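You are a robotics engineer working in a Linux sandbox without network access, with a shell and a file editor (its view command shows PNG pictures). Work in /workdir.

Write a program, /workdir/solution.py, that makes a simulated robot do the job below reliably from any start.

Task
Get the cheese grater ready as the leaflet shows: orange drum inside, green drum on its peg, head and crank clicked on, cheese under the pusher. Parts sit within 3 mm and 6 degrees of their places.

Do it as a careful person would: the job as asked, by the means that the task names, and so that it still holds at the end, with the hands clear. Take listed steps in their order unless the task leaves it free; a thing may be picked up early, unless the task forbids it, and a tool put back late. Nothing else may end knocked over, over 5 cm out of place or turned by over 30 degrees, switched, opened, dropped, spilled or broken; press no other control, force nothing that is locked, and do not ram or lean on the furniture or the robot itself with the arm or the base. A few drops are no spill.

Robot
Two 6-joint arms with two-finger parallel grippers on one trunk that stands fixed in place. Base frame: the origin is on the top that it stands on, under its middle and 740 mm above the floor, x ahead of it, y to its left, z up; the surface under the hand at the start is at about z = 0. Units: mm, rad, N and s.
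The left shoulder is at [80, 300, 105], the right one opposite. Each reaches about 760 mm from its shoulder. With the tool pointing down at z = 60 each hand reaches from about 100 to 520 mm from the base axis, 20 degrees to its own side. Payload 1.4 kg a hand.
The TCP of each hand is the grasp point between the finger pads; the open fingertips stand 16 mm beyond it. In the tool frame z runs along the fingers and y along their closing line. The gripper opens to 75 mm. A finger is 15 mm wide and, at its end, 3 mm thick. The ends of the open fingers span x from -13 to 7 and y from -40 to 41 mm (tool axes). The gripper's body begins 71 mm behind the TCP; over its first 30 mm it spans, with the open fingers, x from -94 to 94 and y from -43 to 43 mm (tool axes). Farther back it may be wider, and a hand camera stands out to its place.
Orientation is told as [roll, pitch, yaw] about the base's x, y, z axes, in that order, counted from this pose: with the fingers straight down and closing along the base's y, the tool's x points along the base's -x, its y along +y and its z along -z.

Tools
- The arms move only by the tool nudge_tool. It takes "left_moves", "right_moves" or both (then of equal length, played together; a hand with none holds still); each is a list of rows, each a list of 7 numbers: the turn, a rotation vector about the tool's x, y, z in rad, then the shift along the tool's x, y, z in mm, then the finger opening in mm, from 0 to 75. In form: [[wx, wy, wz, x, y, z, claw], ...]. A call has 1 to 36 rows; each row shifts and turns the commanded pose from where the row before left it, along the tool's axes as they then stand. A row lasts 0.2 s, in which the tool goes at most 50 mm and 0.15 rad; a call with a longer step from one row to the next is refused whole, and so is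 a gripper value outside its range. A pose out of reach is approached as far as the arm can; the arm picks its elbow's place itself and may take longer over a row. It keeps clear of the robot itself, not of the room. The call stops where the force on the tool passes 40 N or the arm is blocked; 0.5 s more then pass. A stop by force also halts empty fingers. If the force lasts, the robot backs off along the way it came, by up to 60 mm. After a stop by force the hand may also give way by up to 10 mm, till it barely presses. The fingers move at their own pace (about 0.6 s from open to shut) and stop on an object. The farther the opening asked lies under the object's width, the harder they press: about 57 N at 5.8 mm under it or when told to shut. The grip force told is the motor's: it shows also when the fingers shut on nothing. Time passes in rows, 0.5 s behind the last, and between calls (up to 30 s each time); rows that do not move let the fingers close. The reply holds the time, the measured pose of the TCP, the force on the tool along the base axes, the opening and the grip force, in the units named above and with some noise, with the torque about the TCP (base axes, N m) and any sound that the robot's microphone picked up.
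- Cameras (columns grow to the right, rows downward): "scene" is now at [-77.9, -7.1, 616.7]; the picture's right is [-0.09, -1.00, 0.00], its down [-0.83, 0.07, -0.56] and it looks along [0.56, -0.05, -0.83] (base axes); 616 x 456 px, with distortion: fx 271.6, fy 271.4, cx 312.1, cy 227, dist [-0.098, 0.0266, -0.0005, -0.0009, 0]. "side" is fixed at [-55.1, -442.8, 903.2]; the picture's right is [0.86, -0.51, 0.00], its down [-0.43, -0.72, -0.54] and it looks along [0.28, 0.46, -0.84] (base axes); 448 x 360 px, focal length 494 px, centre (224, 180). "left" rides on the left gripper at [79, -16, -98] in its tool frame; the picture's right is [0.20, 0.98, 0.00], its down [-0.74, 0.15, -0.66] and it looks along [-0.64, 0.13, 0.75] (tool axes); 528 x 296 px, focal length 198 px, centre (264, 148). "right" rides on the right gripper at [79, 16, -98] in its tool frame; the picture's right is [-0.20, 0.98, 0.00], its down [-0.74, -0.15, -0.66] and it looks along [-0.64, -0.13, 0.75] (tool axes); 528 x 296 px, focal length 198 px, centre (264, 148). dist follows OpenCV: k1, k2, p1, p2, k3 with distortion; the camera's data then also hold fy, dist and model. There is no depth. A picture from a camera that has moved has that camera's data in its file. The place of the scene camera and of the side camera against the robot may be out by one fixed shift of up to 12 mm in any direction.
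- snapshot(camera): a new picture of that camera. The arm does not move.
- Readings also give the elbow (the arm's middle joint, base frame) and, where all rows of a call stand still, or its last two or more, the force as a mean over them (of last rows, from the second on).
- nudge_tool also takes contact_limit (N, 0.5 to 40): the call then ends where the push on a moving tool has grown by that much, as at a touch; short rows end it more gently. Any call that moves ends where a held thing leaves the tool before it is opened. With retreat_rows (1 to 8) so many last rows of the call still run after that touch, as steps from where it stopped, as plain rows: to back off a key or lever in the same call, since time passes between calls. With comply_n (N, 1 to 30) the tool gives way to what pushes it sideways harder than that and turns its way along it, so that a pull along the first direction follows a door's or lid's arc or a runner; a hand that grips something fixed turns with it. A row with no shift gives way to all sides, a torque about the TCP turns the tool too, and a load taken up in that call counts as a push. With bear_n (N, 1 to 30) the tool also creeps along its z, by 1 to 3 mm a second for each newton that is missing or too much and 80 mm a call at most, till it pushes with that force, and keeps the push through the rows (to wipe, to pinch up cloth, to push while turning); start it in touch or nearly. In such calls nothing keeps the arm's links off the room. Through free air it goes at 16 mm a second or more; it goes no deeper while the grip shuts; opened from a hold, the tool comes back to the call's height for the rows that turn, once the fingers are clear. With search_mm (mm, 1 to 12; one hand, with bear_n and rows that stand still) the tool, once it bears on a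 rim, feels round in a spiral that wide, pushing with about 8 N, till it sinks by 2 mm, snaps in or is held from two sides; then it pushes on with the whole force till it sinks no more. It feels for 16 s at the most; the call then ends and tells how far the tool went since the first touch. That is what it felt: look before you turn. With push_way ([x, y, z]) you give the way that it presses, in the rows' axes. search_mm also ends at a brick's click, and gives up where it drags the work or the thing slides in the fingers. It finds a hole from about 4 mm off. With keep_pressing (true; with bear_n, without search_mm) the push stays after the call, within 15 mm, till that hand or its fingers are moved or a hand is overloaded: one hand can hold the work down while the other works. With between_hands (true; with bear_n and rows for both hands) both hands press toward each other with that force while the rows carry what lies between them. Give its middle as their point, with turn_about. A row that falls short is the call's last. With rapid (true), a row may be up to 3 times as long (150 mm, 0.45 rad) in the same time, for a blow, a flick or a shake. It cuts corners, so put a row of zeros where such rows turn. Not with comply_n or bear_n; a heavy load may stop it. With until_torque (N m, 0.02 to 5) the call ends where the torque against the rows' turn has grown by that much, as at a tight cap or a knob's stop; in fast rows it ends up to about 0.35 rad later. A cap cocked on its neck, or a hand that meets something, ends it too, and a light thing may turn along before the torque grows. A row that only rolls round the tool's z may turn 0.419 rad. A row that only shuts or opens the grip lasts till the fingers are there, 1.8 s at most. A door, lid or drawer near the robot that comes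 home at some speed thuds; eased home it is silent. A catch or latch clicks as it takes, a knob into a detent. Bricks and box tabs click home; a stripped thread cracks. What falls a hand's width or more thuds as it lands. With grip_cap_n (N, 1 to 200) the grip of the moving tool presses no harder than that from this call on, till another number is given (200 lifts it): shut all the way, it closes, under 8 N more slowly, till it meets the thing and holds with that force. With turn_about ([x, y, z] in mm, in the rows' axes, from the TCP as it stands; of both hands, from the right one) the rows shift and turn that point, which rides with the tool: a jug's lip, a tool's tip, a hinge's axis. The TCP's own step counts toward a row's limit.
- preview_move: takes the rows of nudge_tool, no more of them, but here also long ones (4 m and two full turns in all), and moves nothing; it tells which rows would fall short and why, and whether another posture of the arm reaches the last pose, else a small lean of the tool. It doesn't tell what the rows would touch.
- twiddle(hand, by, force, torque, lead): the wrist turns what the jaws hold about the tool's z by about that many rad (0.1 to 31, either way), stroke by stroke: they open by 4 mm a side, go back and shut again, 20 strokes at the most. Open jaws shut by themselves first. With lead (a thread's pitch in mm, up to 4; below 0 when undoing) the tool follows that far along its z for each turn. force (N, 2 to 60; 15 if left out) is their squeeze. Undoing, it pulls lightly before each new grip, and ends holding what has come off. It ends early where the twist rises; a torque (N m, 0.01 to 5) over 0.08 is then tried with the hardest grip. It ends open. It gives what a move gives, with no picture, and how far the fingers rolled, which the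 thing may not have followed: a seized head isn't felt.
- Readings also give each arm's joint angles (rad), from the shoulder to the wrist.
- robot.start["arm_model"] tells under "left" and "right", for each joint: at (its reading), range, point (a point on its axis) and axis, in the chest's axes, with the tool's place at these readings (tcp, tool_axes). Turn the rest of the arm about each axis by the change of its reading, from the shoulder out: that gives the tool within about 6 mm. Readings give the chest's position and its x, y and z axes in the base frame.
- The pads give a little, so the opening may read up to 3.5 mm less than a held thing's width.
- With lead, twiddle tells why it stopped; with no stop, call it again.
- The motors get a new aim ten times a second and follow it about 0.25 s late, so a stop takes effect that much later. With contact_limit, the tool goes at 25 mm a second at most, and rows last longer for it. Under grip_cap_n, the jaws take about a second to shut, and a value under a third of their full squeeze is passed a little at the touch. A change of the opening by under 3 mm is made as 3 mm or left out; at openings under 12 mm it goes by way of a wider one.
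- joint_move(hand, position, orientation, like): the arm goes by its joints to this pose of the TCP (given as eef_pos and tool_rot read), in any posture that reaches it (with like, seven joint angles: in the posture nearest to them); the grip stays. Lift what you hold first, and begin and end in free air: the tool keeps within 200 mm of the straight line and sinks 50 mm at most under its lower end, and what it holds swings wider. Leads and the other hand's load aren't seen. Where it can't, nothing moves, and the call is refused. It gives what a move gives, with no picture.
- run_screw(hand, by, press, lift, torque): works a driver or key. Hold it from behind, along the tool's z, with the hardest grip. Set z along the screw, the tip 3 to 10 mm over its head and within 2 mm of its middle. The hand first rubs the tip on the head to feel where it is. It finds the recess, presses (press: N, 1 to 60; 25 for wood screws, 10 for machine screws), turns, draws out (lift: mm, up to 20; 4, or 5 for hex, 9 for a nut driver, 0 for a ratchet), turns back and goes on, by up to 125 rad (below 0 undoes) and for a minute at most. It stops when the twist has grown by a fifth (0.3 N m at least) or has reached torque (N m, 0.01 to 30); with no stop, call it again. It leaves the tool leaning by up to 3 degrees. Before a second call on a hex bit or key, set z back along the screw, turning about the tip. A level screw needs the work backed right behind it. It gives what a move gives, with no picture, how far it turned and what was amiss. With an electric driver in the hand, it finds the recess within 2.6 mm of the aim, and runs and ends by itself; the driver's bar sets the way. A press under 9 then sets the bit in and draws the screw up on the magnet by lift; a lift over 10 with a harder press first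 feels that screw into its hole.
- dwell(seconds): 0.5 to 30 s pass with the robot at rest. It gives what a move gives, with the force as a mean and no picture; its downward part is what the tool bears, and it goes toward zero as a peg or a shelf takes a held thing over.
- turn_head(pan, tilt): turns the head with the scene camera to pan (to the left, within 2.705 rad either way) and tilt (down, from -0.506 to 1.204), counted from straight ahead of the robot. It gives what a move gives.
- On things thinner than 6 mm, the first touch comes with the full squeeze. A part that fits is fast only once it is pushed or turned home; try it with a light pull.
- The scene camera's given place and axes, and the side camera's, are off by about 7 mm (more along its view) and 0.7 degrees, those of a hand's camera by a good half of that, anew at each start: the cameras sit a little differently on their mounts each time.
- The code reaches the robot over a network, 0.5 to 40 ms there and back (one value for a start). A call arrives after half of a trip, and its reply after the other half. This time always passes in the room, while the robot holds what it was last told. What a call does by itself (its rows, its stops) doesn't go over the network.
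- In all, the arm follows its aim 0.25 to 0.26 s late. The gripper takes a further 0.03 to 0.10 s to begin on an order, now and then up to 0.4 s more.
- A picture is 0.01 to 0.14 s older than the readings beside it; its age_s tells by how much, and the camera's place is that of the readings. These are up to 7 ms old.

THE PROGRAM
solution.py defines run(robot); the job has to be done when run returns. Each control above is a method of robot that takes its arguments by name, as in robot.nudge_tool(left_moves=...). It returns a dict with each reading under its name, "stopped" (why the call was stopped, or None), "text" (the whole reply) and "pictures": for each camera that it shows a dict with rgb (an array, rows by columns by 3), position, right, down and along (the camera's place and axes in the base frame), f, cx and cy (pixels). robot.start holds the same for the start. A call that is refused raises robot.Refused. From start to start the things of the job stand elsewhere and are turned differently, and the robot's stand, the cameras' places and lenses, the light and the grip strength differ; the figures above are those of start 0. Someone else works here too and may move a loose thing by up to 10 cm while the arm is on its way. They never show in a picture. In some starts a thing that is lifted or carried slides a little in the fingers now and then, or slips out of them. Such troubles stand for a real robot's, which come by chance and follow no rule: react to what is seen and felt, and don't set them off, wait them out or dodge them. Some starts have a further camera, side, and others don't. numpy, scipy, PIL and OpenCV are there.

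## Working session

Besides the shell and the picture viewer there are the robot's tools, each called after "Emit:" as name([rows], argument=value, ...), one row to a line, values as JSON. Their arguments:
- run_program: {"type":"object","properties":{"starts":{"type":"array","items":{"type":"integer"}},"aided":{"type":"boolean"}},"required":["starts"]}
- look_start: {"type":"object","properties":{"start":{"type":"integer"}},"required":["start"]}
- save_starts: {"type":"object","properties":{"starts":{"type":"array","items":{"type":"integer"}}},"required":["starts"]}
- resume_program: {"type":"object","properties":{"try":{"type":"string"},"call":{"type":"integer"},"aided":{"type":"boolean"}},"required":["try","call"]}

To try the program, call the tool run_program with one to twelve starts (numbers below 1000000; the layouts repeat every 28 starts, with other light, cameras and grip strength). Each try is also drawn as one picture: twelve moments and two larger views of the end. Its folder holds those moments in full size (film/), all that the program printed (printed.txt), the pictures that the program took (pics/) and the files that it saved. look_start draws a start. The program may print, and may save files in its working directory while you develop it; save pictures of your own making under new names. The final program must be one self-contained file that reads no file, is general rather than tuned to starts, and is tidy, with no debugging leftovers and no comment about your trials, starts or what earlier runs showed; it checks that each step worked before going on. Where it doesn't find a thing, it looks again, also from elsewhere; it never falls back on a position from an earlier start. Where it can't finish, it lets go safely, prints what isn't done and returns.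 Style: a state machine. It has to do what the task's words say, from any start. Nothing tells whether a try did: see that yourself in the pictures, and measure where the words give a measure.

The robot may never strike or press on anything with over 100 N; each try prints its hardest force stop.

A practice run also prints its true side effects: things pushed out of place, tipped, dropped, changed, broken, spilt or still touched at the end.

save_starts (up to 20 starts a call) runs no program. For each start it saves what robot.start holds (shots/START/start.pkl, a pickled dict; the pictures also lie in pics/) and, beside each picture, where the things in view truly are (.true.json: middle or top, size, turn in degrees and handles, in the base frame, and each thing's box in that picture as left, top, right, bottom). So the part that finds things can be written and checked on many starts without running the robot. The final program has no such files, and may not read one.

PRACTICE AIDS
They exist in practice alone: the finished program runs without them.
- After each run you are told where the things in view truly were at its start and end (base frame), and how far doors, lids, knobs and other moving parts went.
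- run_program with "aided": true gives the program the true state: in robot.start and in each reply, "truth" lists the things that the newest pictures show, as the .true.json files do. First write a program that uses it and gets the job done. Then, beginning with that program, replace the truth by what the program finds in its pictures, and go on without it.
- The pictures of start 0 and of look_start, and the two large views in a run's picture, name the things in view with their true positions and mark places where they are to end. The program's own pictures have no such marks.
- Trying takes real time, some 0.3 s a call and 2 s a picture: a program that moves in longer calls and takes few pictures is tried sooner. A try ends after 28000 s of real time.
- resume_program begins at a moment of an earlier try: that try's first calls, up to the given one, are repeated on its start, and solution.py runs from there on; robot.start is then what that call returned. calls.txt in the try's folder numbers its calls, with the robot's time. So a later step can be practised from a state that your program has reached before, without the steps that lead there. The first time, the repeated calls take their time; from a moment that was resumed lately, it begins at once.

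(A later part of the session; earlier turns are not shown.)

```bash
cd /workdir; cat p/30_body* p/45_world*
```

```text
# ---------------------------------------------------------------- driving the arms

STIFFNESS = np.array([80.0, 80, 80, 10, 10, 10])
FRICTION_LAG = np.array([0.003, 0.009, 0.007, 0.009, 0.008, 0.007])
FORCE_STEP = 2.0
Posture = namedtuple("Posture", "q way width torque")


class Trouble(Exception):
    """A step did not go as planned."""


class Stopped(Trouble):
    """The robot cut a move short."""


class NoWay(Trouble):
    """The planner sees no way to do something."""


class Arm:
    """One arm's readings, and what it has been told: joint angles, opening, and the force it is to exert."""

    def __init__(self, hand, reading):
        self.hand, self.way, self.trim = hand, np.zeros(6), np.zeros(6)
        self.force, self.force_now, self.force_at = np.zeros(3), np.zeros(3), np.zeros(3)
        self.read(reading)
        self.aim, self.goal, self.claw = self.q, self.q, min(OPEN, self.width)

    def read(self, reading):
        tool = shift(reading[self.hand + "_eef_pos"])
        tool[:3, :3] = Rotation.from_euler("xyz", reading[self.hand + "_tool_rot"]).as_matrix() @ TOOL_DOWN[:3, :3]
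        by_pose, by_joints = inverse(self.hand, tool), joints_from_reading(self.hand, reading[self.hand + "_joint angles"])
        self.q = by_joints + 0.7 * np.clip(by_pose - by_joints, -0.004, 0.004)
        self.width = reading[self.hand + "_grip_width"]

    def load(self, q):
        return joint_torques(self.hand, q, self.force_now, apply(forward(self.hand, q), self.force_at))

    def posture(self):
        return Posture(self.q, self.way, self.width, own_weight_torques(self.hand, self.q) - self.load(self.q))

    def row_to(self, before, q):
        """The row that brings the soft joints to q against friction and load."""
        self.goal, self.way = q, np.clip(self.way + (q - before) / 0.003, -1, 1)
        missing = self.force - self.force_now
        self.force_now = self.force_now + unit(missing) * min(norm(missing), FORCE_STEP)
        aim = q + self.way * FRICTION_LAG + self.load(q) / STIFFNESS + self.trim
        aim = np.clip(aim, JOINT_LOW + 0.012, JOINT_HIGH - 0.012)
        while True:
            step = to_step(inv(forward(self.hand, self.aim)) @ forward(self.hand, aim))
            if norm(step[:3]) < 0.149 and norm(step[3:]) < 49.5:
                self.aim = aim
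                return [*map(float, step), float(self.claw)]
            aim = aim + 0.1 * (self.aim - aim)


def paced(hand, corners, speed=1.0):
    """Joint angles, one set a row, along straight lines through the corners, starting and ending gently."""
    fine = np.vstack([np.linspace(a, b, 16)[:-1] for a, b in zip(corners, corners[1:])] + [corners[-1]])
    tools = forward(hand, fine)
    steps = to_step(inv(tools[:-1]) @ tools[1:])
    rows = np.max([norm(steps[:, :3]) / 0.125, norm(steps[:, 3:]) / 38, abs(np.diff(fine, axis=0)).max(1) / 0.18], axis=0)
    along = np.r_[0, np.cumsum(rows + 1e-9)] / speed
    n = int(along[-1] + 3) if along[-1] > 0.4 else 1
    pace = np.minimum(np.minimum(np.arange(1, n + 1), np.arange(n, 0, -1)), 3)
    marks = np.cumsum(pace) / pace.sum() * along[-1]
    return np.column_stack([np.interp(marks, along, column) for column in fine.T])


class Body:
    """The robot's controls."""

    def __init__(self, robot):
        self.robot, self.clicks = robot, 0
        self.arms = {hand: Arm(hand, robot.start) for hand in HANDS}
        self.gains = {camera: balancing_gains(data["rgb"]) for camera, data in robot.start["pictures"].items()}
        self.fixed_cameras = [camera for camera in self.gains if camera not in HANDS]

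    def postures(self):
        return {hand: arm.posture() for hand, arm in self.arms.items()}

    def send(self, rows, **options):
        try:
            reply = self.robot.nudge_tool(**{hand + "_moves": moves for hand, moves in rows.items()}, **options)
        except self.robot.Refused as refusal:
            raise Trouble(f"a move was refused: {refusal}") from None
        self.clicks += any(sound in str(reply.get("heard")) for sound in ("snap", "click"))
        for hand, arm in self.arms.items():
            arm.read(reply)
            if reply["stopped"] or any(key.startswith(hand) and "reach" in key for key in reply):
                arm.aim = arm.q
        if reply["stopped"]:
            raise Stopped(reply["stopped"])

    def play(self, paths):
        """Runs the arms through their lists of joint angles together, while their forces build up, and rests for a row."""
        ramps = {hand: [arm.goal] * math.ceil(norm(arm.force - arm.force_now) / FORCE_STEP - 0.01) for hand, arm in self.arms.items()}
        n = max(map(len, [*paths.values(), *ramps.values()])) + 1
        paths = {hand: path for hand, path in {**ramps, **paths}.items() if len(path)}
        paths = {hand: np.vstack([self.arms[hand].q, path, *[path[-1]] * (n - len(path))]) for hand, path in paths.items()}
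        for first in range(0, n, 36):
            self.send({hand: [self.arms[hand].row_to(*path[k:k + 2]) for k in range(first, min(n, first + 36))]
                       for hand, path in paths.items()})

    def set_claw(self, hand, opening, squeeze=200):
        self.arms[hand].claw = float(opening)
        self.send({hand: [[0, 0, 0, 0, 0, 0, float(opening)]] * 3}, grip_cap_n=squeeze)

    def pictures(self, cameras):
        postures = self.postures()
        pictures = [Picture(camera, self.robot.snapshot(camera=camera)["pictures"][camera], self.gains[camera], postures)
                    for camera in cameras]
        for hand, arm in self.arms.items():
            arm.q = postures[hand].q
        return pictures


# ---------------------------------------------------------------- the estimate of where everything is

# What is unknown of each arm, six numbers apiece, with their spreads: the joints' zero points, their sag under torque,
# their play, what changes from posture to posture, and the poses of the arm's base and of its camera's mount.
ARM_ERRORS = {"zero": np.array([0.3, 0.3, 0.3, 2.6, 0.9, 2.4]) * DEG,
              "sag": np.array([0.02, 0.04, 0.04, 0.3, 0.3, 0.2]) * DEG,
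              "play": np.full(6, 0.08 * DEG),
              "drift": np.array([0.08, 0.08, 0.08, 0.2, 0.2, 0.2]) * DEG,
              "base": np.array([0.25 * DEG, 0.3 * DEG, 0.1 * DEG, 10, 3.5, 2]),
              "mount": np.array([0.3 * DEG, 0.3 * DEG, 0.3 * DEG, 2.1, 2.1, 3.8])}
USUAL_ERRORS = {"sag": np.array([0, 0, 0, 0.2, 0.2, 0.2]) * DEG, "play": 0.13 * DEG, "base": (0, -0.85 * DEG, 0, 0, 0, 0)}
FIXED_CAMERA_ERRORS = np.array([0.6 * DEG, 0.6 * DEG, 0.6 * DEG, 7, 7, 9])
EDGE_BIAS = spread(0.25 * DEG, 0.15)
CREEP, JOLT, SLIP = spread(0.1 * DEG, 0.1), spread(4 * DEG, 4), np.array([0, 1.5 * DEG, 0, 1, 0, 1])
SURE_FIT, FAIR_FIT, POOR_FIT = 0.78, 0.5, 0.38

Score = namedtuple("Score", "count share")
Thing = namedtuple("Thing", "mesh pose motion")
Match = namedtuple("Match", "weight pull count clear")


class World:
    """A Kalman filter over the errors of arms and cameras and over the parts' poses, fed with edges seen in pictures.

    A part's pose is kept against its parent: a hand, another part, or None for the table. A `motion` tells how a frame
    moves with each of the filter's numbers.
    """

    def __init__(self, fixed_cameras):
        spreads = {(hand, kind): value for hand in HANDS for kind, value in ARM_ERRORS.items()}
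        spreads.update({camera: FIXED_CAMERA_ERRORS for camera in fixed_cameras}, **{name: np.zeros(6) for name in SHAPES})
        self.slots = {key: slice(6 * k, 6 * k + 6) for k, key in enumerate(spreads)}
        self.covariance = np.diag(np.concatenate(list(spreads.values())) ** 2)
        self.errors = np.zeros(len(self.covariance))
        for hand in HANDS:
            for kind, value in USUAL_ERRORS.items():
                self.errors[self.slots[hand, kind]] = value
        self.accepted = self.errors.copy()
        self.local, self.parent, self.postures, self.walls = {}, {}, {}, np.full(2, np.inf)

    def error(self, *key):
        return self.errors[self.slots[key if len(key) > 1 else key[0]]]

    def motion(self, rows):
        motion = np.zeros((len(self.errors), 6))
        for key, value in rows.items():
            motion[self.slots[key]] = value
        return motion

    def base(self, hand):
        """What takes an arm's nominal frames to the true ones."""
        return about(BASE[hand][:3, 3], from_step(self.error(hand, "base")))

    def joint_errors(self, hand, posture):
        """How far the joints stand from their readings, and the share of each kind of error in that."""
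        shares = {"zero": np.ones(6), "drift": np.ones(6), "sag": posture.torque,
                  "play": np.clip(posture.torque / 0.1 - posture.way, -1, 1)}
        return sum(share * self.error(hand, kind) for kind, share in shares.items()), shares

    def frame(self, key, postures):
        """Pose and motion of a hand's tool or of a part."""
        if key is None:
            return SAME, self.motion({})
        if key in HANDS:
            off, shares = self.joint_errors(key, postures[key])
            q = postures[key].q + off
            axes = joint_twists(key, q)
            rows = {(key, kind): share[:, None] * axes for kind, share in shares.items()}
            return self.base(key) @ forward(key, q), self.motion({(key, "base"): twists(BASE[key]), **rows})
        above, motion = self.frame(self.parent[key], postures)
        centre = SHAPES[key].mesh.centre
        T = above @ self.local[key] @ about(centre, from_step(self.error(key)))
        return T, motion + self.motion({key: twists(T @ shift(centre))})

    def pose(self, key):
        return self.frame(key, self.postures)[0]

    def carrier(self, name):
        """The hand that carries a part, if any."""
        return self.carrier(self.parent[name]) if name in self.local else name

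    def camera(self, picture):
        if picture.camera in HANDS:
            tool, motion = self.frame(picture.camera, picture.postures)
            key, mount = (picture.camera, "mount"), tool @ CAMERA[picture.camera]
        else:
            key, mount, motion = picture.camera, picture.given, 0
        return mount @ from_step(self.error(key)), motion + self.motion({key: twists(mount)})

    def put(self, name, T, doubt):
        """Sets a part on the table anew, forgetting all that was known of it."""
        slot = self.slots[name]
        self.local[name], self.parent[name] = T, None
        self.errors[slot] = self.accepted[slot] = self.covariance[slot] = self.covariance[:, slot] = 0
        self.loosen(name, doubt)

    def forget(self, name):
        for child in [child for child in self.local if self.parent[child] == name]:
            self.attach(child, None)
        self.local.pop(name, None)

    def loosen(self, name, doubt):
        self.covariance[self.slots[name], self.slots[name]] += np.diag(doubt ** 2)

    def shake(self, name, doubt, slip):
        """Allows for a part having moved and, if it is held, having slid and swivelled between the fingers."""
        self.loosen(name, doubt)
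        if self.parent[name] in HANDS:
            own = twists(self.pose(name) @ shift(SHAPES[name].mesh.centre))
            ways = slip * SLIP[:, None] * twists(self.pose(self.parent[name])) @ inv(own)
            self.covariance[self.slots[name], self.slots[name]] += ways.T @ ways

    def jolt(self, name):
        self.shake(name, JOLT, 4)
        if self.carrier(name):
            self.loosen((self.carrier(name), "drift"), 3 * ARM_ERRORS["drift"])

    def attach(self, name, parent):
        """Leaves a part where it is, but from now on it moves with another parent."""
        T, motion = self.frame(name, self.postures)
        above, carried = self.frame(parent, self.postures)
        slot, change = self.slots[name], np.eye(len(self.errors))
        change[slot] = ((motion - carried) @ inv(motion[slot])).T
        self.local[name], self.parent[name] = inv(above) @ T, parent
        self.errors[slot] = self.accepted[slot] = 0
        self.covariance = change @ self.covariance @ change.T

    def follow(self, postures):
        """Takes note that the arms have moved."""
        for hand, old in self.postures.items():
            slot, kept = self.slots[hand, "drift"], math.exp(-norm(postures[hand].q - old.q) / 0.4)
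            self.errors[slot] = self.accepted[slot] = self.errors[slot] * kept
            self.covariance[slot] *= kept
            self.covariance[:, slot] *= kept
            self.loosen((hand, "drift"), ARM_ERRORS["drift"] * math.sqrt(1 - kept ** 2))
            self.loosen((hand, "drift"), ARM_ERRORS["sag"] * (postures[hand].torque - old.torque) * kept)
        self.postures = postures

    def mark_robot(self, picture):
        to_camera, balls, radii = inv(self.camera(picture)[0]), [], []
        if norm(to_step(to_camera @ picture.marked_from) / spread(0.005, 2)) < 1:
            return
        picture.marked_from = inv(to_camera)
        for hand, posture in picture.postures.items():
            in_tool = PALM_BALLS[:0] if hand == picture.camera else hand_balls(hand, posture.width)
            centres, sizes = robot_balls(hand, posture.q + self.joint_errors(hand, posture)[0], in_tool)
            balls.append(apply(to_camera @ self.base(hand), centres))
            radii.append(sizes)
        tool = self.frame(picture.camera if picture.camera in HANDS else None, picture.postures)[0]
        picture.mark_robot(np.vstack([*balls, apply(to_camera, TRUNK_BALLS[:, :3])]),
                           np.concatenate([*radii, TRUNK_BALLS[:, 3]]), to_camera @ tool)

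    def things(self, picture):
        things = {name: Thing(SHAPES[name].mesh, *self.frame(name, picture.postures)) for name in self.local}
        things.update({hand: Thing(gripper_mesh(picture.postures[hand].width), *self.frame(hand, picture.postures))
                       for hand in HANDS})
        return things

    def visible_edges(self, picture, names):
        """For each named thing in view, the edge samples that nothing hides."""
        self.mark_robot(picture)
        camera, things, found = self.camera(picture)[0], self.things(picture), {}
        for name in names:
            mesh, T = things[name].mesh, inv(camera) @ things[name].pose
            if apply(T, mesh.centre)[2] < -mesh.radius:
                continue
            points, ways, faces, outline = mesh.edge_samples(inv(T)[:3, 3], (3 if mesh.radius < 200 else 6) / picture.f)
            seen = apply(T, points)
            keep = picture.shows(picture.pixels(seen), seen[:, 2] - (25 if name in HANDS else 0))
            if name in HANDS:
                keep &= outline & (points[:, 2] > -50)
            for other in things.values():
                if keep.any():
                    back = inv(other.pose) @ camera
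                    keep[keep] = ~other.mesh.hides(back[:3, 3], apply(back, seen[keep]))
            if keep.sum() >= 8:
                found[name] = points[keep], ways[keep], mesh.colours[faces[keep]], outline[keep]
        return found

    def match(self, picture, camera, name, edges, narrowing):
        """Looks for a thing's edges near where they should be: what that says of the filter's numbers."""
        points, ways, colours, outline = edges
        pose, motion = self.frame(name, picture.postures)
        middle = points.mean(0)
        motion = (motion - camera[1]) @ inv(twists(pose @ shift(middle)))
        T = inv(camera[0]) @ pose
        seen = apply(T, points)
        pixels, depth = picture.pixels(seen), np.maximum(seen[:, 2:], 10)
        normals = unit(picture.pixels(apply(T, points + 0.1 * ways)) - pixels)[:, ::-1] * (-1, 1)
        slopes = np.c_[normals, -(normals * seen[:, :2] / depth).sum(1)] * picture.f / depth @ T[:3, :3]
        slopes = np.c_[cross(points - middle, slopes), slopes]
        unsure = math.sqrt((slopes @ (motion.T @ self.covariance @ motion) * slopes).sum(1).mean() + 0.1)
        reach = max(3, round(min(3 * unsure, 30) * narrowing))
        offsets, clear = picture.find_edges(pixels, normals, colours, outline, reach)
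        if name not in HANDS:
            clear *= picture.shows(pixels + normals * offsets[:, None], depth[:, 0])
        scale = reach / 4
        weights = clear / (scale ** 2 + offsets ** 2) / 4
        weight = slopes.T @ (slopes * weights[:, None])
        trust = motion @ inv(np.eye(6) + weight * (EDGE_BIAS * max(1, depth.mean() / 130)) ** 2)
        return Match(trust @ weight @ motion.T, trust @ (slopes.T @ (weights * offsets)), len(points),
                     (np.minimum(2 * clear, 1) * (abs(offsets) < 1.3)).sum())

    def fit(self, pictures, names, rounds=7, first=1.0):
        """Moves the estimate till the named things' edges lie on those in the pictures.

        Returns the weight of that evidence, and for each thing its count of edge samples and the share that was found.
        """
        for k in range(rounds):
            if k % 3 == 0:
                views = [self.visible_edges(picture, names) for picture in pictures]
            weight, pull, tally = np.zeros_like(self.covariance), 0, {name: np.zeros(2) for name in names}
            for picture, view in zip(pictures, views):
                camera = self.camera(picture)
                for name, edges in view.items():
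                    match = self.match(picture, camera, name, edges, first * (0.1 / first) ** (k / (rounds - 2)))
                    weight, pull = weight + match.weight, pull + match.pull
                    tally[name] += match.count, match.clear
            pull = pull + weight @ (self.errors - self.accepted)
            self.errors = self.accepted + self.covariance @ np.linalg.solve(np.eye(len(pull)) + weight @ self.covariance, pull)
        return weight, {name: Score(count, clear / (count + 5)) for name, (count, clear) in tally.items()}

    def accept(self, weight):
        """Keeps the last fit."""
        covariance = self.covariance @ inv(np.eye(len(weight)) + weight @ self.covariance)
        self.covariance, self.accepted = (covariance + covariance.T) / 2, self.errors.copy()

    def reject(self):
        self.errors = self.accepted.copy()

    def update(self, pictures, watched):
        """Takes in new pictures, allowing for a jolt to the watched parts; returns each thing's count and share of edges."""
        names = [*HANDS, *(name for name in self.local if name != "leaflet")]
        for name in self.local.keys() - SCENERY:
            self.shake(name, CREEP, 0.3)
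        trial = deepcopy(self)
        scores = self.fit(pictures, names)[1]
        for name in watched:
            trial.jolt(name)
        for name, score in trial.fit(pictures, names, 9)[1].items() if watched else ():
            if name in watched and score.share > scores[name].share + 0.8 / math.sqrt(score.count + 1):
                self.jolt(name)
                self.errors[self.slots[name]], scores[name] = trial.error(name), score
        self.accept(self.fit(pictures, [name for name in names if scores[name].share > POOR_FIT], 4, first=0.2)[0])
        return scores
```

```bash
cd /workdir; cat p/50_finding* p/60_space* 
```

```text
# ---------------------------------------------------------------- finding things

CELL, CELLS, FIRST_CELL = 6.0, (28, 226, 136), np.array([-30.0, -620, 0])


def colour_volume(world, pictures, colour):
    """For each cell over the table (by z, y, x), the share of the pictures that show that colour there."""
    total = np.zeros((*CELLS, 2), np.float32)
    for picture in pictures:
        world.mark_robot(picture)
        camera = world.camera(picture)[0]
        to_camera, alike = inv(camera), picture.colour_map(colour)
        covered, explained = np.zeros((2, *alike.shape), np.uint8)
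        for name in set(world.local) - {"board"}:
            mesh, T = SHAPES[name].mesh, to_camera @ world.frame(name, picture.postures)[0]
            picture.paint(covered, mesh, T, 1)
            picture.paint(explained, mesh, T, 1, likeness(HUES[mesh.colours, :2], HUES[colour]) > 0.25)
        rays = np.dstack([*np.indices(alike.shape)[::-1], np.ones(alike.shape)]) @ (camera[:3, :3] @ inv(picture.lens)).T
        ground = camera[:2, 3] + rays[..., :2] * camera[2, 3] / np.maximum(-rays[..., 2:], 0.01)
        free = (rays[..., 2] < -0.2) & (ground < world.walls).all(-1) & (picture.robot_depth > 5e3)
        counts = np.where(covered, np.maximum(alike, 0), 1) * (free & (cv2.dilate(explained, np.ones((5, 5))) == 0))
        layers = np.dstack([alike * counts, counts])
        for k in range(CELLS[0]):
            plane = picture.lens @ (to_camera @ shift(FIRST_CELL + k * CELL * Z))[:3, [0, 1, 3]] * (CELL, CELL, 1)
            total[k] += cv2.warpPerspective(layers, plane, CELLS[:0:-1], flags=cv2.INTER_LINEAR | cv2.WARP_INVERSE_MAP)
    return total[..., 0] / (total[..., 1] + 1)


def find_walls(world, pictures):
    """The table's wood ends at the walls ahead and to the left."""
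    wood = colour_volume(world, pictures, WOOD)[0]
    ends = [np.flatnonzero(ndimage.minimum_filter1d(np.percentile(wood, 80, axis), 5) > 0.4)[-1] + 2 for axis in (0, 1)]
    world.walls = FIRST_CELL[:2] + CELL * np.array(ends)


def template(mesh, rest):
    """Points on a resting part that should show its colours and points beside it that should not, with their weights."""
    points, faces = mesh.surface_samples(4000)
    points, normals, colours = apply(rest, points), mesh.normals[faces] @ rest[:3, :3].T, mesh.colours[faces]
    outward = np.maximum((normals * (points - apply(rest, mesh.centre))).sum(1), 0)
    on = np.where(normals[:, 2] > 0.5, 4, normals[:, 2] > -0.5) * (colours != GREY)
    beside = (abs(normals[:, 2]) < 0.5) * outward * (colours != GREY)
    on, beside = (np.searchsorted(np.cumsum(w), (np.arange(n) + 0.5) / n * w.sum()) for w, n in ((on, 90), (beside, 60)))
    rarity = np.bincount(colours[on])[colours[on]] ** -0.5
    return (np.vstack([points[on] - 2 * normals[on], points[beside] + 12 * normals[beside]]), colours[np.r_[on, beside]],
            np.r_[rarity / rarity.sum(), np.full(60, -0.7 / 60)])


def distinct(shape, poses, distance, angle):
    kept = []
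    for T in poses:
        if all(np.any(np.array(shape.mismatch(T, other)) > (distance, angle)) for other in kept):
            kept.append(T)
            yield T


def likely_poses(world, pictures, name):
    """Resting poses of a part, those that go best with the colours in the pictures first."""
    shape, found = SHAPES[name], []
    pad = int(shape.mesh.radius / CELL) + 4
    volumes = {colour: np.pad(colour_volume(world, pictures, colour), ((0, 0), (pad, pad), (pad, pad)))
               for colour in set(shape.mesh.colours) - {GREY}}
    for rest in shape.rests:
        points, colours, weights = template(shape.solid, rest)
        for turned in distinct(shape, all_round(24 * math.ceil(shape.mesh.radius / 100)) @ rest, 5, 0.01):
            for height in (0,) if name in SCENERY else (0, BOARD_TOP, BOARD_TOP + PLATE_TOP):
                T = shift(0, 0, height) @ turned
                cells = (apply(T @ inv(rest), points) / CELL).round().astype(int) + (pad, pad, 0)
                score = np.zeros(CELLS[1:], np.float32)
                for (i, j, k), colour, weight in zip(cells, colours, weights):
                    if 0 <= k < CELLS[0]:
                        cv2.scaleAdd(volumes[colour][k, j:j + CELLS[1], i:i + CELLS[2]], weight, score, score)
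                for _ in range(2):
                    _, best, _, place = cv2.minMaxLoc(score)
                    found.append((best, shift(FIRST_CELL + CELL * np.r_[place, 0]) @ T))
                    cv2.circle(score, place, 10, -1, -1)
    return distinct(shape, [T for _, T in sorted(found, key=lambda item: -item[0])], 25, 0.5)


def first_doubt(name):
    return np.array([0, 0, 0.025, 5, 5, 0]) if name in SCENERY else spread(0.1, 6)


def locate(world, pictures, name, last_seen=None):
    """Fits a thing at its likeliest poses in turn and leaves it at the best; tells whether that is a fair fit."""
    def attempt(T):
        world.reject()
        world.put(name, T, first_doubt(name))
        count, share = world.fit(pictures, [name], 9)[1][name]
        trials.append((share * count / (count + 10), len(trials), world.pose(name)))
        return trials[-1][0] > SURE_FIT

    trials, guesses = [], [] if last_seen is None else [last_seen]
    if name in SEATS and SEATS[name].host in world.local:
        guesses.append(place_of(world, name))
    world.forget(name)
    if not any(map(attempt, [*guesses, *islice(likely_poses(world, pictures, name), 4 + 2 * len(SHAPES[name].rests))])):
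        centre = SHAPES[name].mesh.centre
        any(map(attempt, distinct(SHAPES[name], max(trials)[2] @ about(centre, all_round(4)), 5, 0.1)))
    world.reject()
    world.forget(name)
    if max(trials)[0] > FAIR_FIT:
        world.put(name, max(trials)[2], first_doubt(name))
    return name in world.local


def find(world, pictures, name, last_seen):
    if locate(world, pictures, name, last_seen):
        world.accept(world.fit(pictures, [name], first=0.3)[0])
    return name in world.local


def find_everything(fixed_cameras, pictures):
    """First sight of the table. With each thing that is found, the errors of arms and cameras are worked out afresh."""
    world = World(fixed_cameras)
    world.follow(pictures[-1].postures)
    for hand in HANDS:
        world.accept(world.fit([picture for picture in pictures if picture.camera == hand][:3], [hand])[0])
    sketch = deepcopy(world)
    for name in SHAPES:
        if name == "leaflet":
            find_walls(sketch, pictures)
            world.walls = sketch.walls
        if locate(sketch, pictures, name):
            world.put(name, sketch.pose(name), 2 * first_doubt(name))
            early = len(world.local) < 4
            weight = world.fit(pictures, list(world.local), 12 if early else 3, first=1 if early else 0.1)[0]
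            sketch = deepcopy(world)
            sketch.accept(weight)
    return sketch


# ---------------------------------------------------------------- free space and routes

MIRROR = {hand: np.array([s, 1, 1, 1, s, s]) for hand, s in SIDE.items()}
PARKED = np.array([-0.1, -0.67, 1.7, 1.42, 0.12, -0.82])
OVERVIEWS = np.array([(0.14, 0.3, 1.28, 1.42, -0.6, 1.9), (-1.04, -0.3, 1.69, 1.42, -0.21, 0.91),
                      (-1.18, -0.33, 1.67, 1.42, 0.63, -1.89), (-0.43, -0.18, 0.99, 1.33, -0.14, -1.65),
                      (-0.42, 0.33, 0.81, 1.09, -0.5, -1.9), (-0.38, -0.7, 2.02, 1.42, 0.66, -1.9), PARKED])
TALLEST_PART, NEAREST_WALLS, LEAST_WRIST_REACH = 160.0, np.array([660.0, 430]), 40.0
JOINT_LEVERS = np.array([400, 450, 400, 220, 170, 90])


def ball_gaps(points, balls):
    """Distance from each point to the nearest of some balls."""
    points, centres = np.float32(points), np.float32(balls[..., :3])
    squares = norm(points)[..., None] ** 2 + norm(centres)[..., None, :] ** 2 - 2 * points @ np.swapaxes(centres, -1, -2)
    return (np.sqrt(np.maximum(squares, 0)) - np.float32(balls[..., None, :, 3])).min(-1)


def part_balls(name, T):
    return np.c_[apply(T, SHAPES[name].points), np.full(len(SHAPES[name].points), 2)]


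class Space:
    """One arm's true kinematics and all that is in its way; `other` is the posture of the other arm, if not the present."""

    def __init__(self, world, hand, other=None):
        self.hand, self.base, self.zero = hand, world.base(hand), world.joint_errors(hand, world.postures[hand])[0]
        self.things = {name: world.pose(name) for name in world.local if world.carrier(name) != hand}
        self.floor, self.walls = (0, world.walls - 12) if self.things else (TALLEST_PART, NEAREST_WALLS)
        self.load = np.vstack([np.zeros((0, 4)), *[part_balls(name, inv(world.pose(hand)) @ world.pose(name))
                                                   for name in world.local if world.carrier(name) == hand]])
        self.balls = TRUNK_BALLS
        self.avoid_other(world, world.postures[OTHER[hand]].q if other is None else other)

    def avoid_other(self, world, q):
        hand = OTHER[self.hand]
        centres, radii = robot_balls(hand, q + world.error(hand, "zero"), hand_balls(hand, world.postures[hand].width))
        self.balls = np.vstack([self.balls, np.c_[apply(world.base(hand), centres), radii]])

    def but(self, **things):
        """The same space with some things elsewhere, or gone where the pose is None."""
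        space = copy(self)
        space.things = {name: T for name, T in {**self.things, **things}.items() if T is not None}
        return space

    def joints(self, tools):
        return inverse(self.hand, inv(self.base) @ tools) - self.zero

    def joints_leaning(self, tools):
        """Joint angles for tool poses, with the tool leaning outward a little where the wrist cannot bend far enough."""
        q = self.joints(tools)
        pivot = shift(tools[..., :3, 3]) @ turn("z", q[..., 0])
        return self.joints(pivot @ turn("y", np.clip(1.6 * (JOINT_HIGH[3] - 0.045 - q[..., 3]), -0.2, 0)) @ inv(pivot) @ tools)

    def tool(self, q):
        return self.base @ forward(self.hand, q + self.zero)

    def gaps(self, points, radii, close=()):
        """Room around balls. Things that may come close, and the table with its board, seem several times as far."""
        flat, radii = points.reshape(-1, 3), np.broadcast_to(radii, points.shape[:-1]).ravel()
        gaps = np.minimum((flat[:, 2] - self.floor - radii) * (4 if "board" in close else 1), (self.walls - flat[:, :2]).min(1) - radii)
        for name, T in self.things.items():
            shape = SHAPES[name]
            near = np.flatnonzero((abs(apply(inv(T), flat) - shape.mesh.centre) - shape.mesh.half).max(1) - radii < 60)
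            gaps[near] = np.minimum(gaps[near], (shape.distance(T, flat[near]) - radii[near]) * (4 if name in close else 1))
        return gaps.reshape(points.shape[:-1])

    def clearance(self, q, opening, close=(), loaded=False):
        """Least room around the arm for each row of joint angles."""
        in_tool = hand_balls(self.hand, opening)
        centres, radii = robot_balls(self.hand, q + self.zero, np.vstack([in_tool, self.load]) if loaded else in_tool)
        centres = apply(self.base, centres)
        upper, tool = len(ARM_BALLS[1]), sum(map(len, ARM_BALLS.values()))
        own = np.dstack([centres[:, :upper + 3], np.broadcast_to(radii[:upper + 3], (len(q), upper + 3))])
        wrist = link_frames(self.hand, q * (0, 1, 1, 1, 1, 1))[4][:, 0, 3] - BASE[self.hand][0, 3]
        return np.min([wrist - LEAST_WRIST_REACH, self.gaps(centres[:, upper - 2:], radii[upper - 2:], close).min(1),
                       (ball_gaps(centres[:, upper - 1:], self.balls) - radii[upper - 1:]).min(1),
                       (ball_gaps(centres[:, tool:], own) - radii[tool:]).min(1)], axis=0)

    def route(self, start, goal, opening):
        """Corners of a way for the arm and its load that keeps well clear of things, except where its ends do not."""
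        rng = np.random.default_rng(0)
        ends = self.clearance(np.array([start, goal]), opening, loaded=True)

        def toll(a, b):
            q = np.linspace(a, b, int(norm((a - b) * JOINT_LEVERS) / 12) + 3)
            room = self.clearance(q, opening, loaded=True)
            needed = np.min([end - 2 + 0.15 * norm((q - place) * JOINT_LEVERS) for end, place in zip(ends, (start, goal))], axis=0)
            return np.inf if (room < np.minimum(needed, 20)).any() else np.maximum(50 - room, 0).sum() * 0.8

        for count, width in ((60, 90), (250, 160), (500, 260)):
            nodes = start + rng.uniform(-0.2, 1.2, (count, 1)).clip(0, 1) * (goal - start)
            nodes += rng.uniform(0.1, 1, (count, 1)) * (rng.normal(size=(count, 6)) * width / JOINT_LEVERS + (0, -0.35, -0.25, 0, 0, 0))
            raised = self.joints_leaning(shift(grid([0], [0], (40, 90)))[:, None] @ self.tool(np.array([start, goal]))).reshape(-1, 6)
            nodes = np.clip(np.vstack([raised, PARKED * MIRROR[self.hand], nodes]), JOINT_LOW + 0.06, JOINT_HIGH - 0.06)
            nodes = np.vstack([start, goal, nodes[self.clearance(nodes, opening, loaded=True) > 12]])
            corners = cheapest_way(nodes, norm((nodes[:, None] - nodes) * JOINT_LEVERS) + 120, toll)
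            if corners is not None:
                return corners
        raise NoWay(f"no free way for the {self.hand} arm")


def cheapest_way(nodes, costs, toll):
    """The nodes that lead from the first to the second. A leg's toll is asked only once the leg lies on the best way."""
    asked, best = np.zeros(costs.shape, bool), (np.inf, None)
    for attempt in range(250):
        total, before = dijkstra(costs, indices=0, return_predecessors=True)
        if total[1] >= best[0] or (attempt > 40 and best[1] is not None):
            break
        way = [1]
        while way[0] != 0:
            way.insert(0, before[way[0]])
        for a, b in zip(way, way[1:]):
            if not asked[a, b]:
                asked[a, b] = asked[b, a] = True
                costs[a, b] = costs[b, a] = costs[a, b] + toll(nodes[a], nodes[b])
        best = min(best, (costs[way[:-1], way[1:]].sum(), nodes[way[1:]]), key=lambda option: option[0])
    return best[1]
```

```bash
cd /workdir; cat p/65_plans* p/80_job* p/90_run*
```

```text
# ---------------------------------------------------------------- choosing hands, grips and resting places

STAND_OFF, LIFT, REGRASP_COST = 60.0, 45.0, 3.0
BACK = shift(0, 0, -STAND_OFF)

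# One pick and place: the part's poses at both ends are the twins that go with the grip.
Move = namedtuple("Move", "name hand grip source target seated cost")


def shortfall(value, least, ample):
    """0 from ample upward, rising to 1 at the least that will do, and endless below that."""
    return np.where(value < least, np.inf, np.clip((ample - value) / (ample - least), 0, 1) ** 2)


def place_of(world, name):
    return world.pose(SEATS[name].host) @ SEATS[name].pose


def way_out(name, T):
    """The direction in which a part at pose T leaves its seat."""
    return (T @ inv(SEATS[name].pose))[:3, :3] @ SEATS[name].out


def grip_costs(space, name, poses, seated=False, push=0.0, thorough=True):
    """For each pose of a part and each grip, the cost of taking or leaving it there, and the twin that is best for that."""
    shape, seat = SHAPES[name], SEATS[name]
    tools = poses[:, None, None] @ shape.twins[:, None] @ np.array([grip.pose for grip in shape.grips])
    costs = np.full(tools.shape[:3], np.inf)
    out = way_out(name, poses[0]) if seated else Z
    tools = shift(out * seat.short * seated) @ tools
    index = np.nonzero((tools[..., 2, 2] < 0.2) & (joint_room(space.joints(tools)) > 0.04))
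    tools, openings = tools[index], np.array([grip.opening for grip in shape.grips])[index[2]]
    travel = seat.depth + seat.lead - seat.short if seated else LIFT
    q = space.joints(np.stack([tools, tools @ shift(0, 0, -STAND_OFF / 3), tools @ BACK,
                               shift(out * travel / 2) @ tools, shift(out * travel) @ tools]))
    cost = 3 * shortfall(joint_room(q).min(0), 0.04, 0.25) + 2 * shortfall(q[..., 2].min(0), 0, 1.0)
    cost += np.array([grip.cost for grip in shape.grips])[index[2]] + 0.15 * abs(q[0, :, 5])
    balls = hand_balls(space.hand, openings)
    cost += shortfall((apply(tools, balls[..., :3])[..., 2] - balls[..., 3]).min(1), 0, 1)
    fit = np.flatnonzero(cost < np.inf)
    if thorough and len(fit):
        space = space.but(**{name: shift(out * seat.short * seated) @ poses[0]})
        room = np.min([space.clearance(each[fit], openings[fit], ("board", name, seated and seat.host)) for each in q], axis=0)
        cost[fit] += 6 * shortfall(room, 4, 28)
        for k in fit if push > 10 else ():
            tip = apply(poses[0], seat.tip)
            give = joint_torques(space.hand, q[0, k], -out * push, tip) / STIFFNESS
            cost[k] += 3 * shortfall(joint_room(q[0, k] + give), 0.02, 0.2) + 2 * norm(give)
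            cost[k] += shortfall(-norm(cross(tools[k, :3, 3] - tip, out)), -25, -10)
    costs[index] = cost
    return costs.min(1), costs.argmin(1)


def resting_places(space, name, keep_clear):
    """Poses in which a part could be put down, on the roomiest flat spots that the arms reach well."""
    shape, board = SHAPES[name], space.things["board"]
    spots = grid(np.arange(170, 501, 15), np.arange(-480, 481, 15), [0])
    edge = SHAPES["board"].prisms[0].beyond(*(abs(apply(inv(board), spots)) - SHAPES["board"].mesh.half).T[:2])
    spots[:, 2] = BOARD_TOP * (edge < 0)
    others = space.but(**{name: None, "board": None})
    taken = np.vstack([part_balls(other, T) for other, T in others.things.items()] + [TRUNK_BALLS, *keep_clear]) * (1, 1, 0, 1)
    room = np.minimum(ball_gaps(spots * (1, 1, 0), taken), (space.walls - 60 - spots[:, :2]).min(1)) - shape.mesh.radius
    reach = np.array([norm(spots - base[:3, 3]) for base in BASE.values()])
    costs = shortfall(room, 8, 90) + shortfall(abs(edge), 0.8 * shape.mesh.radius, 100) / 10 + abs(reach - 370).min(0) / 300
    places = []
    for k in range(10):
        best = (costs + (k % 2) * reach.max(0) / 200).argmin()
        if costs[best] < np.inf:
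            places += [shift(spots[best]) @ T for rest in shape.rests for T in distinct(shape, all_round(12) @ rest, 5, 0.01)]
            costs[norm(spots - spots[best]) < 70] = np.inf
    return np.array(places).reshape(-1, 4, 4)


def standing_out(world, name):
    """How far a part's leading point is aside of its way into the seat, and how far it still has to go."""
    place = place_of(world, name)
    offset, out = apply(SHAPES[name].twin_near(world.pose(name), place) - place, SEATS[name].tip), way_out(name, place)
    return offset - out * (offset @ out), offset @ out


def in_seat(world, name, margin=0.0):
    """Whether a part sticks in its seat, all the way or not, or stands within a margin before it."""
    if not world.local.keys() >= {name, SEATS[name].host}:
        return False
    (aside, out), angle = standing_out(world, name), SHAPES[name].mismatch(world.pose(name), place_of(world, name))[1]
    return norm(aside) < 9 + margin and abs(out) < SEATS[name].depth + 3 * margin and angle < 0.25


def plan_move(world, name, keep_clear=(), shunned=()):
    """The first move of the cheapest chain that brings a part to its seat or, if given, out of some balls' way."""
    shape = SHAPES[name]
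    spaces = [Space(world, hand, PARKED * MIRROR[OTHER[hand]]) for hand in HANDS]
    stuck, seat = in_seat(world, name), place_of(world, name)
    source = shape.twin_near(world.pose(name), seat)
    poses = np.vstack([[source, seat], resting_places(spaces[0], name, keep_clear)])

    def rate(rows, **how):
        rated = [grip_costs(space, name, poses[rows], **how) for space in spaces]
        costs[rows], twins[rows] = (np.hstack(both) for both in zip(*rated))

    costs, twins = np.full((len(poses), 2 * len(shape.grips)), np.inf), np.zeros((len(poses), 2 * len(shape.grips)), int)
    rate([0], seated=stuck)
    rate([1], seated=True, push=SEATS[name].push)
    for hand, grip in shunned:
        alike = [norm(to_step(inv(grip.pose) @ each.pose) / spread(0.3, 15)) < 1 for each in shape.grips]
        costs[0].reshape(2, -1)[HANDS.index(hand), alike] += 1.5
    if keep_clear or (costs[0] + costs[1]).min() > costs[0].min() + costs[1].min() + REGRASP_COST:
        for rows in np.array_split(np.arange(2, len(poses)), 10):
            rate(rows, thorough=False)
    goals, rated = np.where(np.arange(len(poses)) > 1 if keep_clear else np.arange(len(poses)) == 1, 0, np.inf), {0, 1}
    while True:
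        chain, total = cheapest_chain(costs, goals)
        if total == np.inf:
            raise NoWay(f"no way to grip and place the {name}")
        fresh = {row for _, row in chain} - rated
        if not fresh:
            break
        for row in fresh:
            rate([row])
        rated |= fresh
    column, row = chain[0]
    hand, grip = divmod(column, len(shape.grips))
    ends = [poses[end] @ shape.twins[twins[end, column]] for end in (0, row)]
    return Move(name, HANDS[hand], shape.grips[grip], *ends, row == 1, total)


def cheapest_chain(costs, goals):
    """Grips (columns) and poses (rows) that lead from the first row to a goal in at most three moves, and their cost."""
    layers = [goals]
    for _ in range(2):
        onward = (costs + (costs + layers[-1][:, None]).min(0)).min(1) + REGRASP_COST
        layers.append(np.minimum(goals, np.r_[np.inf, np.inf, onward[2:]]))
    chain, totals, row = [], [], 0
    while layers and (not chain or goals[row] > 0):
        options = costs[row] + costs + layers.pop()[:, None]
        row, column = np.unravel_index(options.argmin(), options.shape)
        chain.append((column, row))
        totals.append(options.min())
    return chain, totals[0]


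def plan_brace(world, name, hand):
    """A grip by which a hand can hold a seated part against a push."""
    shape, seat = SHAPES[name], place_of(world, name)
    space = Space(world, hand, PARKED * MIRROR[OTHER[hand]])
    (costs,), (twins,) = grip_costs(space, name, seat[None], seated=True, push=SEATS["crank"].push)
    if costs.min() == np.inf:
        raise NoWay(f"no way to hold the {name}")
    return Move(name, hand, shape.grips[costs.argmin()], *[seat @ shape.twins[twins[costs.argmin()]]] * 2, True, costs.min())


def plan_view(world, hand, point, along, busy):
    """Joint angles from which a free hand sees a point from the side, across the directions `along`, or None.

    `busy` lists the postures that the other arm will take meanwhile.
    """
    space, rng, n = Space(world, hand), np.random.default_rng(0), 6000
    for q in busy:
        space.avoid_other(world, q)
    cameras = np.tile(SAME, (n, 1, 1))
    cameras[:, :3, :3] = Rotation.random(n, rng).as_matrix()
    cameras = shift(point) @ cameras @ shift(-rng.uniform((-0.25, -0.35, 1), (0.25, 0, 1), (n, 3)) * rng.uniform(150, 320, (n, 1)))
    q = space.joints(cameras @ inv(CAMERA[hand]))
    q, rays = q[joint_room(q) > 0.1], cameras[joint_room(q) > 0.1, :3, 3] - point
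    sight = point + unit(rays)[:, None] * np.linspace(65, norm(rays), 10).T[..., None]
    blocked = np.minimum(space.gaps(sight, 0), ball_gaps(sight, space.balls)).min(1)
    costs = (norm(rays) / 200 + 1.5 * ((unit(rays) @ np.transpose(along)) ** 2).sum(1) + shortfall(blocked, 0, 30)
             + shortfall(space.clearance(q, OPEN), 22, 45) + shortfall(q[:, 2], 0.5, 1.0))
    return q[costs.argmin()] if np.isfinite(costs).any() else None


# ---------------------------------------------------------------- where the stand should be

StandPlan = namedtuple("StandPlan", "move track blockers keep_clear")
BEST_SITE, SITE_LEEWAY, STAND_LIFT = np.array([310, 0, -103 * DEG]), np.array([80, 65, 12 * DEG]), 30.0


def site_cost(world, T):
    """How ill a pose of the stand suits the arms, which work on the head from both ends. It must be level on the board."""
    corners = apply(inv(world.pose("board")) @ T, rectangle(190, 170, 0))
    if (abs(corners[:, :2]) > SHAPES["board"].mesh.half[:2]).any() or abs(corners[:, 2] - BOARD_TOP).max() > 7:
        return np.inf
    return norm((np.r_[T[:2, 3], heading(T)] - BEST_SITE) / SITE_LEEWAY) ** 2


def stand_tracks(world):
    """Ways over the table from where the stand is to sites that suit, each with the cost of its site."""
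    now, t = world.pose("stand"), np.linspace(0, 1, 19)
    for x, y, yaw in BEST_SITE + SITE_LEEWAY * grid(np.linspace(-1, 0.8, 10), np.linspace(-1.2, 0.8, 6), (-0.7, 0, 0.7)):
        site = shift(x, y, BOARD_TOP) @ turn("z", yaw)
        cost = max(site_cost(world, shift(slip, 0, 0) @ site) for slip in (-12, 12))
        for early, late in ((0, 1), (0.5, 1), (0, 0.5)) if cost < 2.2 else ():
            turned, moved = np.interp(t, (early, late), (0, 1)), np.interp(t, (1 - late, 1 - early), (0, 1))
            places = np.c_[now[:2, 3] + np.outer(moved, site[:2, 3] - now[:2, 3]), np.full(len(t), BOARD_TOP)]
            yield cost, shift(places) @ turn("z", heading(now) + turned * wrap(yaw - heading(now)))


def plan_stand(world):
    """How to carry the stand to a good site, and which parts have to make way first."""
    shape, options = SHAPES["stand"], []
    outlines = {name: part_balls(name, world.pose(name)) for name in SEATS if not in_seat(world, name)}
    foot = apply(world.pose("leaflet"), np.linspace((-210, -90, 0), (210, -90, 0), 20))
    outlines["fixed"] = np.vstack([TRUNK_BALLS[TRUNK_BALLS[:, 2] < 100], np.c_[foot, np.full(20, 10)]])
    for cost, track in stand_tracks(world):
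        gaps = {name: np.array([shape.prisms[0].distance(T, balls[:, :3] * (1, 1, 0) + 20 * Z) - balls[:, 3] for T in track]).min(1)
                for name, balls in outlines.items()}
        blockers = [name for name, gap in gaps.items() if gap.min() < min(14, gap[0] - 1) or gap[-1] < 25]
        if "fixed" not in blockers:
            cramped = sum(shortfall(gap[1:].min(), -50, 60) for name, gap in gaps.items() if name not in blockers)
            options.append((cost + cramped + 2 * len(blockers), len(options), track, blockers))
    plans = []
    for cost, _, track, blockers in sorted(options)[:12]:
        for hand in HANDS:
            space = Space(world, hand, PARKED * MIRROR[OTHER[hand]]).but(stand=None, **dict.fromkeys(blockers))
            for grip in shape.grips:
                ends = np.array([world.pose("stand"), track[-1]]) @ grip.pose
                q = np.vstack([space.joints(ends), space.joints(shift(0, 0, STAND_LIFT) @ track @ grip.pose),
                               space.joints_leaning(ends @ BACK)])
                if joint_room(q).min() > 0.04:
                    total = (cost + grip.cost + 3 * shortfall(joint_room(q).min(), 0.04, 0.25)
                             + 4 * shortfall(space.clearance(q, OPEN).min(), 4, 28))
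                    swept = [np.c_[apply(T, rectangle(110, 90, 0)), np.full(4, 62)] for T in track[::2]]
                    swept.append(np.c_[apply(track[-1], ball_row((-150, -35, 0), (130, -35, 0), 4)), np.full(4, 60)])
                    plans.append(StandPlan(Move("stand", hand, grip, world.pose("stand"), track[-1], False, total), track, blockers, swept))
    if not any(plan.move.cost < np.inf for plan in plans):
        raise NoWay("no way to move the stand")
    return min(plans, key=lambda plan: plan.move.cost)


# ---------------------------------------------------------------- the job

MOST_TROUBLES, MOST_MOVES = 14, 45


class Job:
    """The state machine: each state does its work and returns the next state."""

    def __init__(self, robot):
        self.worker = Worker(robot)
        self.move = self.brace = self.stand_plan = None
        self.clicked, self.shunned = set(), {name: [] for name in SHAPES}
        self.troubles = self.moves = self.searches = 0

    @property
    def world(self):
        return self.worker.world

    def run(self):
        state = self.rise
        while state:
            try:
                state = state()
            except Trouble as trouble:
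                self.troubles += 1
                print(f"{state.__name__}: {trouble}")
                state = self.recover if self.troubles < MOST_TROUBLES + 3 else self.report

    def is_done(self, name):
        if not in_seat(self.world, name):
            return False
        aside, out = standing_out(self.world, name)
        angle = SHAPES[name].mismatch(self.world.pose(name), place_of(self.world, name))[1]
        return name in self.clicked if name in CLICK_ON else norm(aside) < 4 and out < 3 and angle < 6 * DEG

    def rise(self):
        """Lifts both hands straight up from between the things, leaning them outward to reach the height."""
        paths = {}
        for hand, arm in self.worker.arms.items():
            T = forward(hand, arm.q)
            axis = unit(cross(T[:3, 3] - BASE[hand][:3, 3], Z))
            tools = [shift(0, 0, z) @ about(T[:3, 3], from_step([*(axis * z / 400), 0, 0, 0])) @ T for z in range(0, 121, 30)]
            paths[hand] = paced(hand, inverse(hand, np.array(tools)))
        self.worker.play(paths)
        return self.survey

    def survey(self):
        pictures = self.worker.overview(self.searches)
        if "stand" in self.world.local:
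            self.worker.refresh(pictures)
        else:
            self.worker.world = find_everything(self.worker.fixed_cameras, pictures)
        missing = SHAPES.keys() - self.world.local.keys()
        self.searches = self.searches + 1 if missing else 0
        if missing:
            raise Trouble("not found: " + ", ".join(sorted(missing)))
        return self.choose

    def choose(self):
        """Decides on the next pick and place."""
        todo = [name for name in SEATS if not self.is_done(name)]
        self.move, self.moves = None, self.moves + 1
        if not todo or self.moves > MOST_MOVES:
            return self.finish
        if self.worker.doubted:
            return self.survey
        if "head" in todo and site_cost(self.world, self.world.pose("stand")) > 3:
            self.stand_plan = plan = plan_stand(self.world)
            self.move = plan.move
            if plan.blockers:
                self.move = plan_move(self.world, plan.blockers[0], plan.keep_clear, self.shunned[plan.blockers[0]])
        else:
            self.move = plan_move(self.world, todo[0], shunned=self.shunned[todo[0]])
        return self.take

    def take(self):
        self.worker.park(OTHER[self.move.hand])
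        self.worker.grip(self.move)
        self.worker.lift(self.move)
        self.worker.look([self.move.hand], [self.move.name])
        return self.fit if self.move.seated else self.set_aside

    def set_aside(self):
        worker, move = self.worker, self.move
        if move.name == "stand":
            worker.carry_stand(move, self.stand_plan.track)
        else:
            worker.travel(move.hand, worker.joints(move.hand, worker.tool_for(move, shift(0, 0, LIFT) @ move.target)))
            worker.put_down(move)
        return self.release

    def fit(self):
        worker, move = self.worker, self.move
        if CLICK_ON.get(move.name):
            self.brace = plan_brace(self.world, CLICK_ON[move.name], OTHER[move.hand])
            worker.grip(self.brace)
        worker.approach_seat(move, watch=not self.brace)
        worker.insert(move, self.brace)
        self.clicked.add(move.name)
        return self.release

    def release(self):
        worker, move = self.worker, self.move
        worker.let_go(move)
        if self.brace:
            worker.let_go(self.brace)
        self.move = self.brace = None
        if move.seated:
            self.world.local[move.name] = shift(-SEATS[move.name].out * SEATS[move.name].short) @ self.world.local[move.name]
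        worker.look(HANDS, [move.name])
        return self.choose

    def recover(self):
        """Frees the hands after trouble. A part that is still held goes back to its old place, or else straight down."""
        worker, move, brace = self.worker, self.move, self.brace
        worker.relax(HANDS)
        if brace:
            self.brace = None
            worker.let_go(brace)
        if move:
            self.shunned[move.name].append((move.hand, move.grip))
            if worker.carries(move) and not (move.seated and in_seat(self.world, move.name) and standing_out(self.world, move.name)[1] < 4):
                if move.name in SEATS and move.target is not move.source and move.source[2, 3] < 90:
                    self.move = move._replace(target=move.source, seated=False)
                    worker.lift(move)
                    return self.set_aside
                with suppress(Trouble):
                    worker.sink(move.hand)
            self.move = None
            worker.let_go(move)
        return self.survey if self.troubles < MOST_TROUBLES else self.finish

    def finish(self):
        for hand in HANDS:
            self.worker.park(hand)
        return self.report

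    def report(self):
        todo = [name for name in SEATS if not self.is_done(name)]
        print("Not done: " + ", ".join(todo) if todo else "The grater is ready.")


def run(robot):
    Job(robot).run()
```

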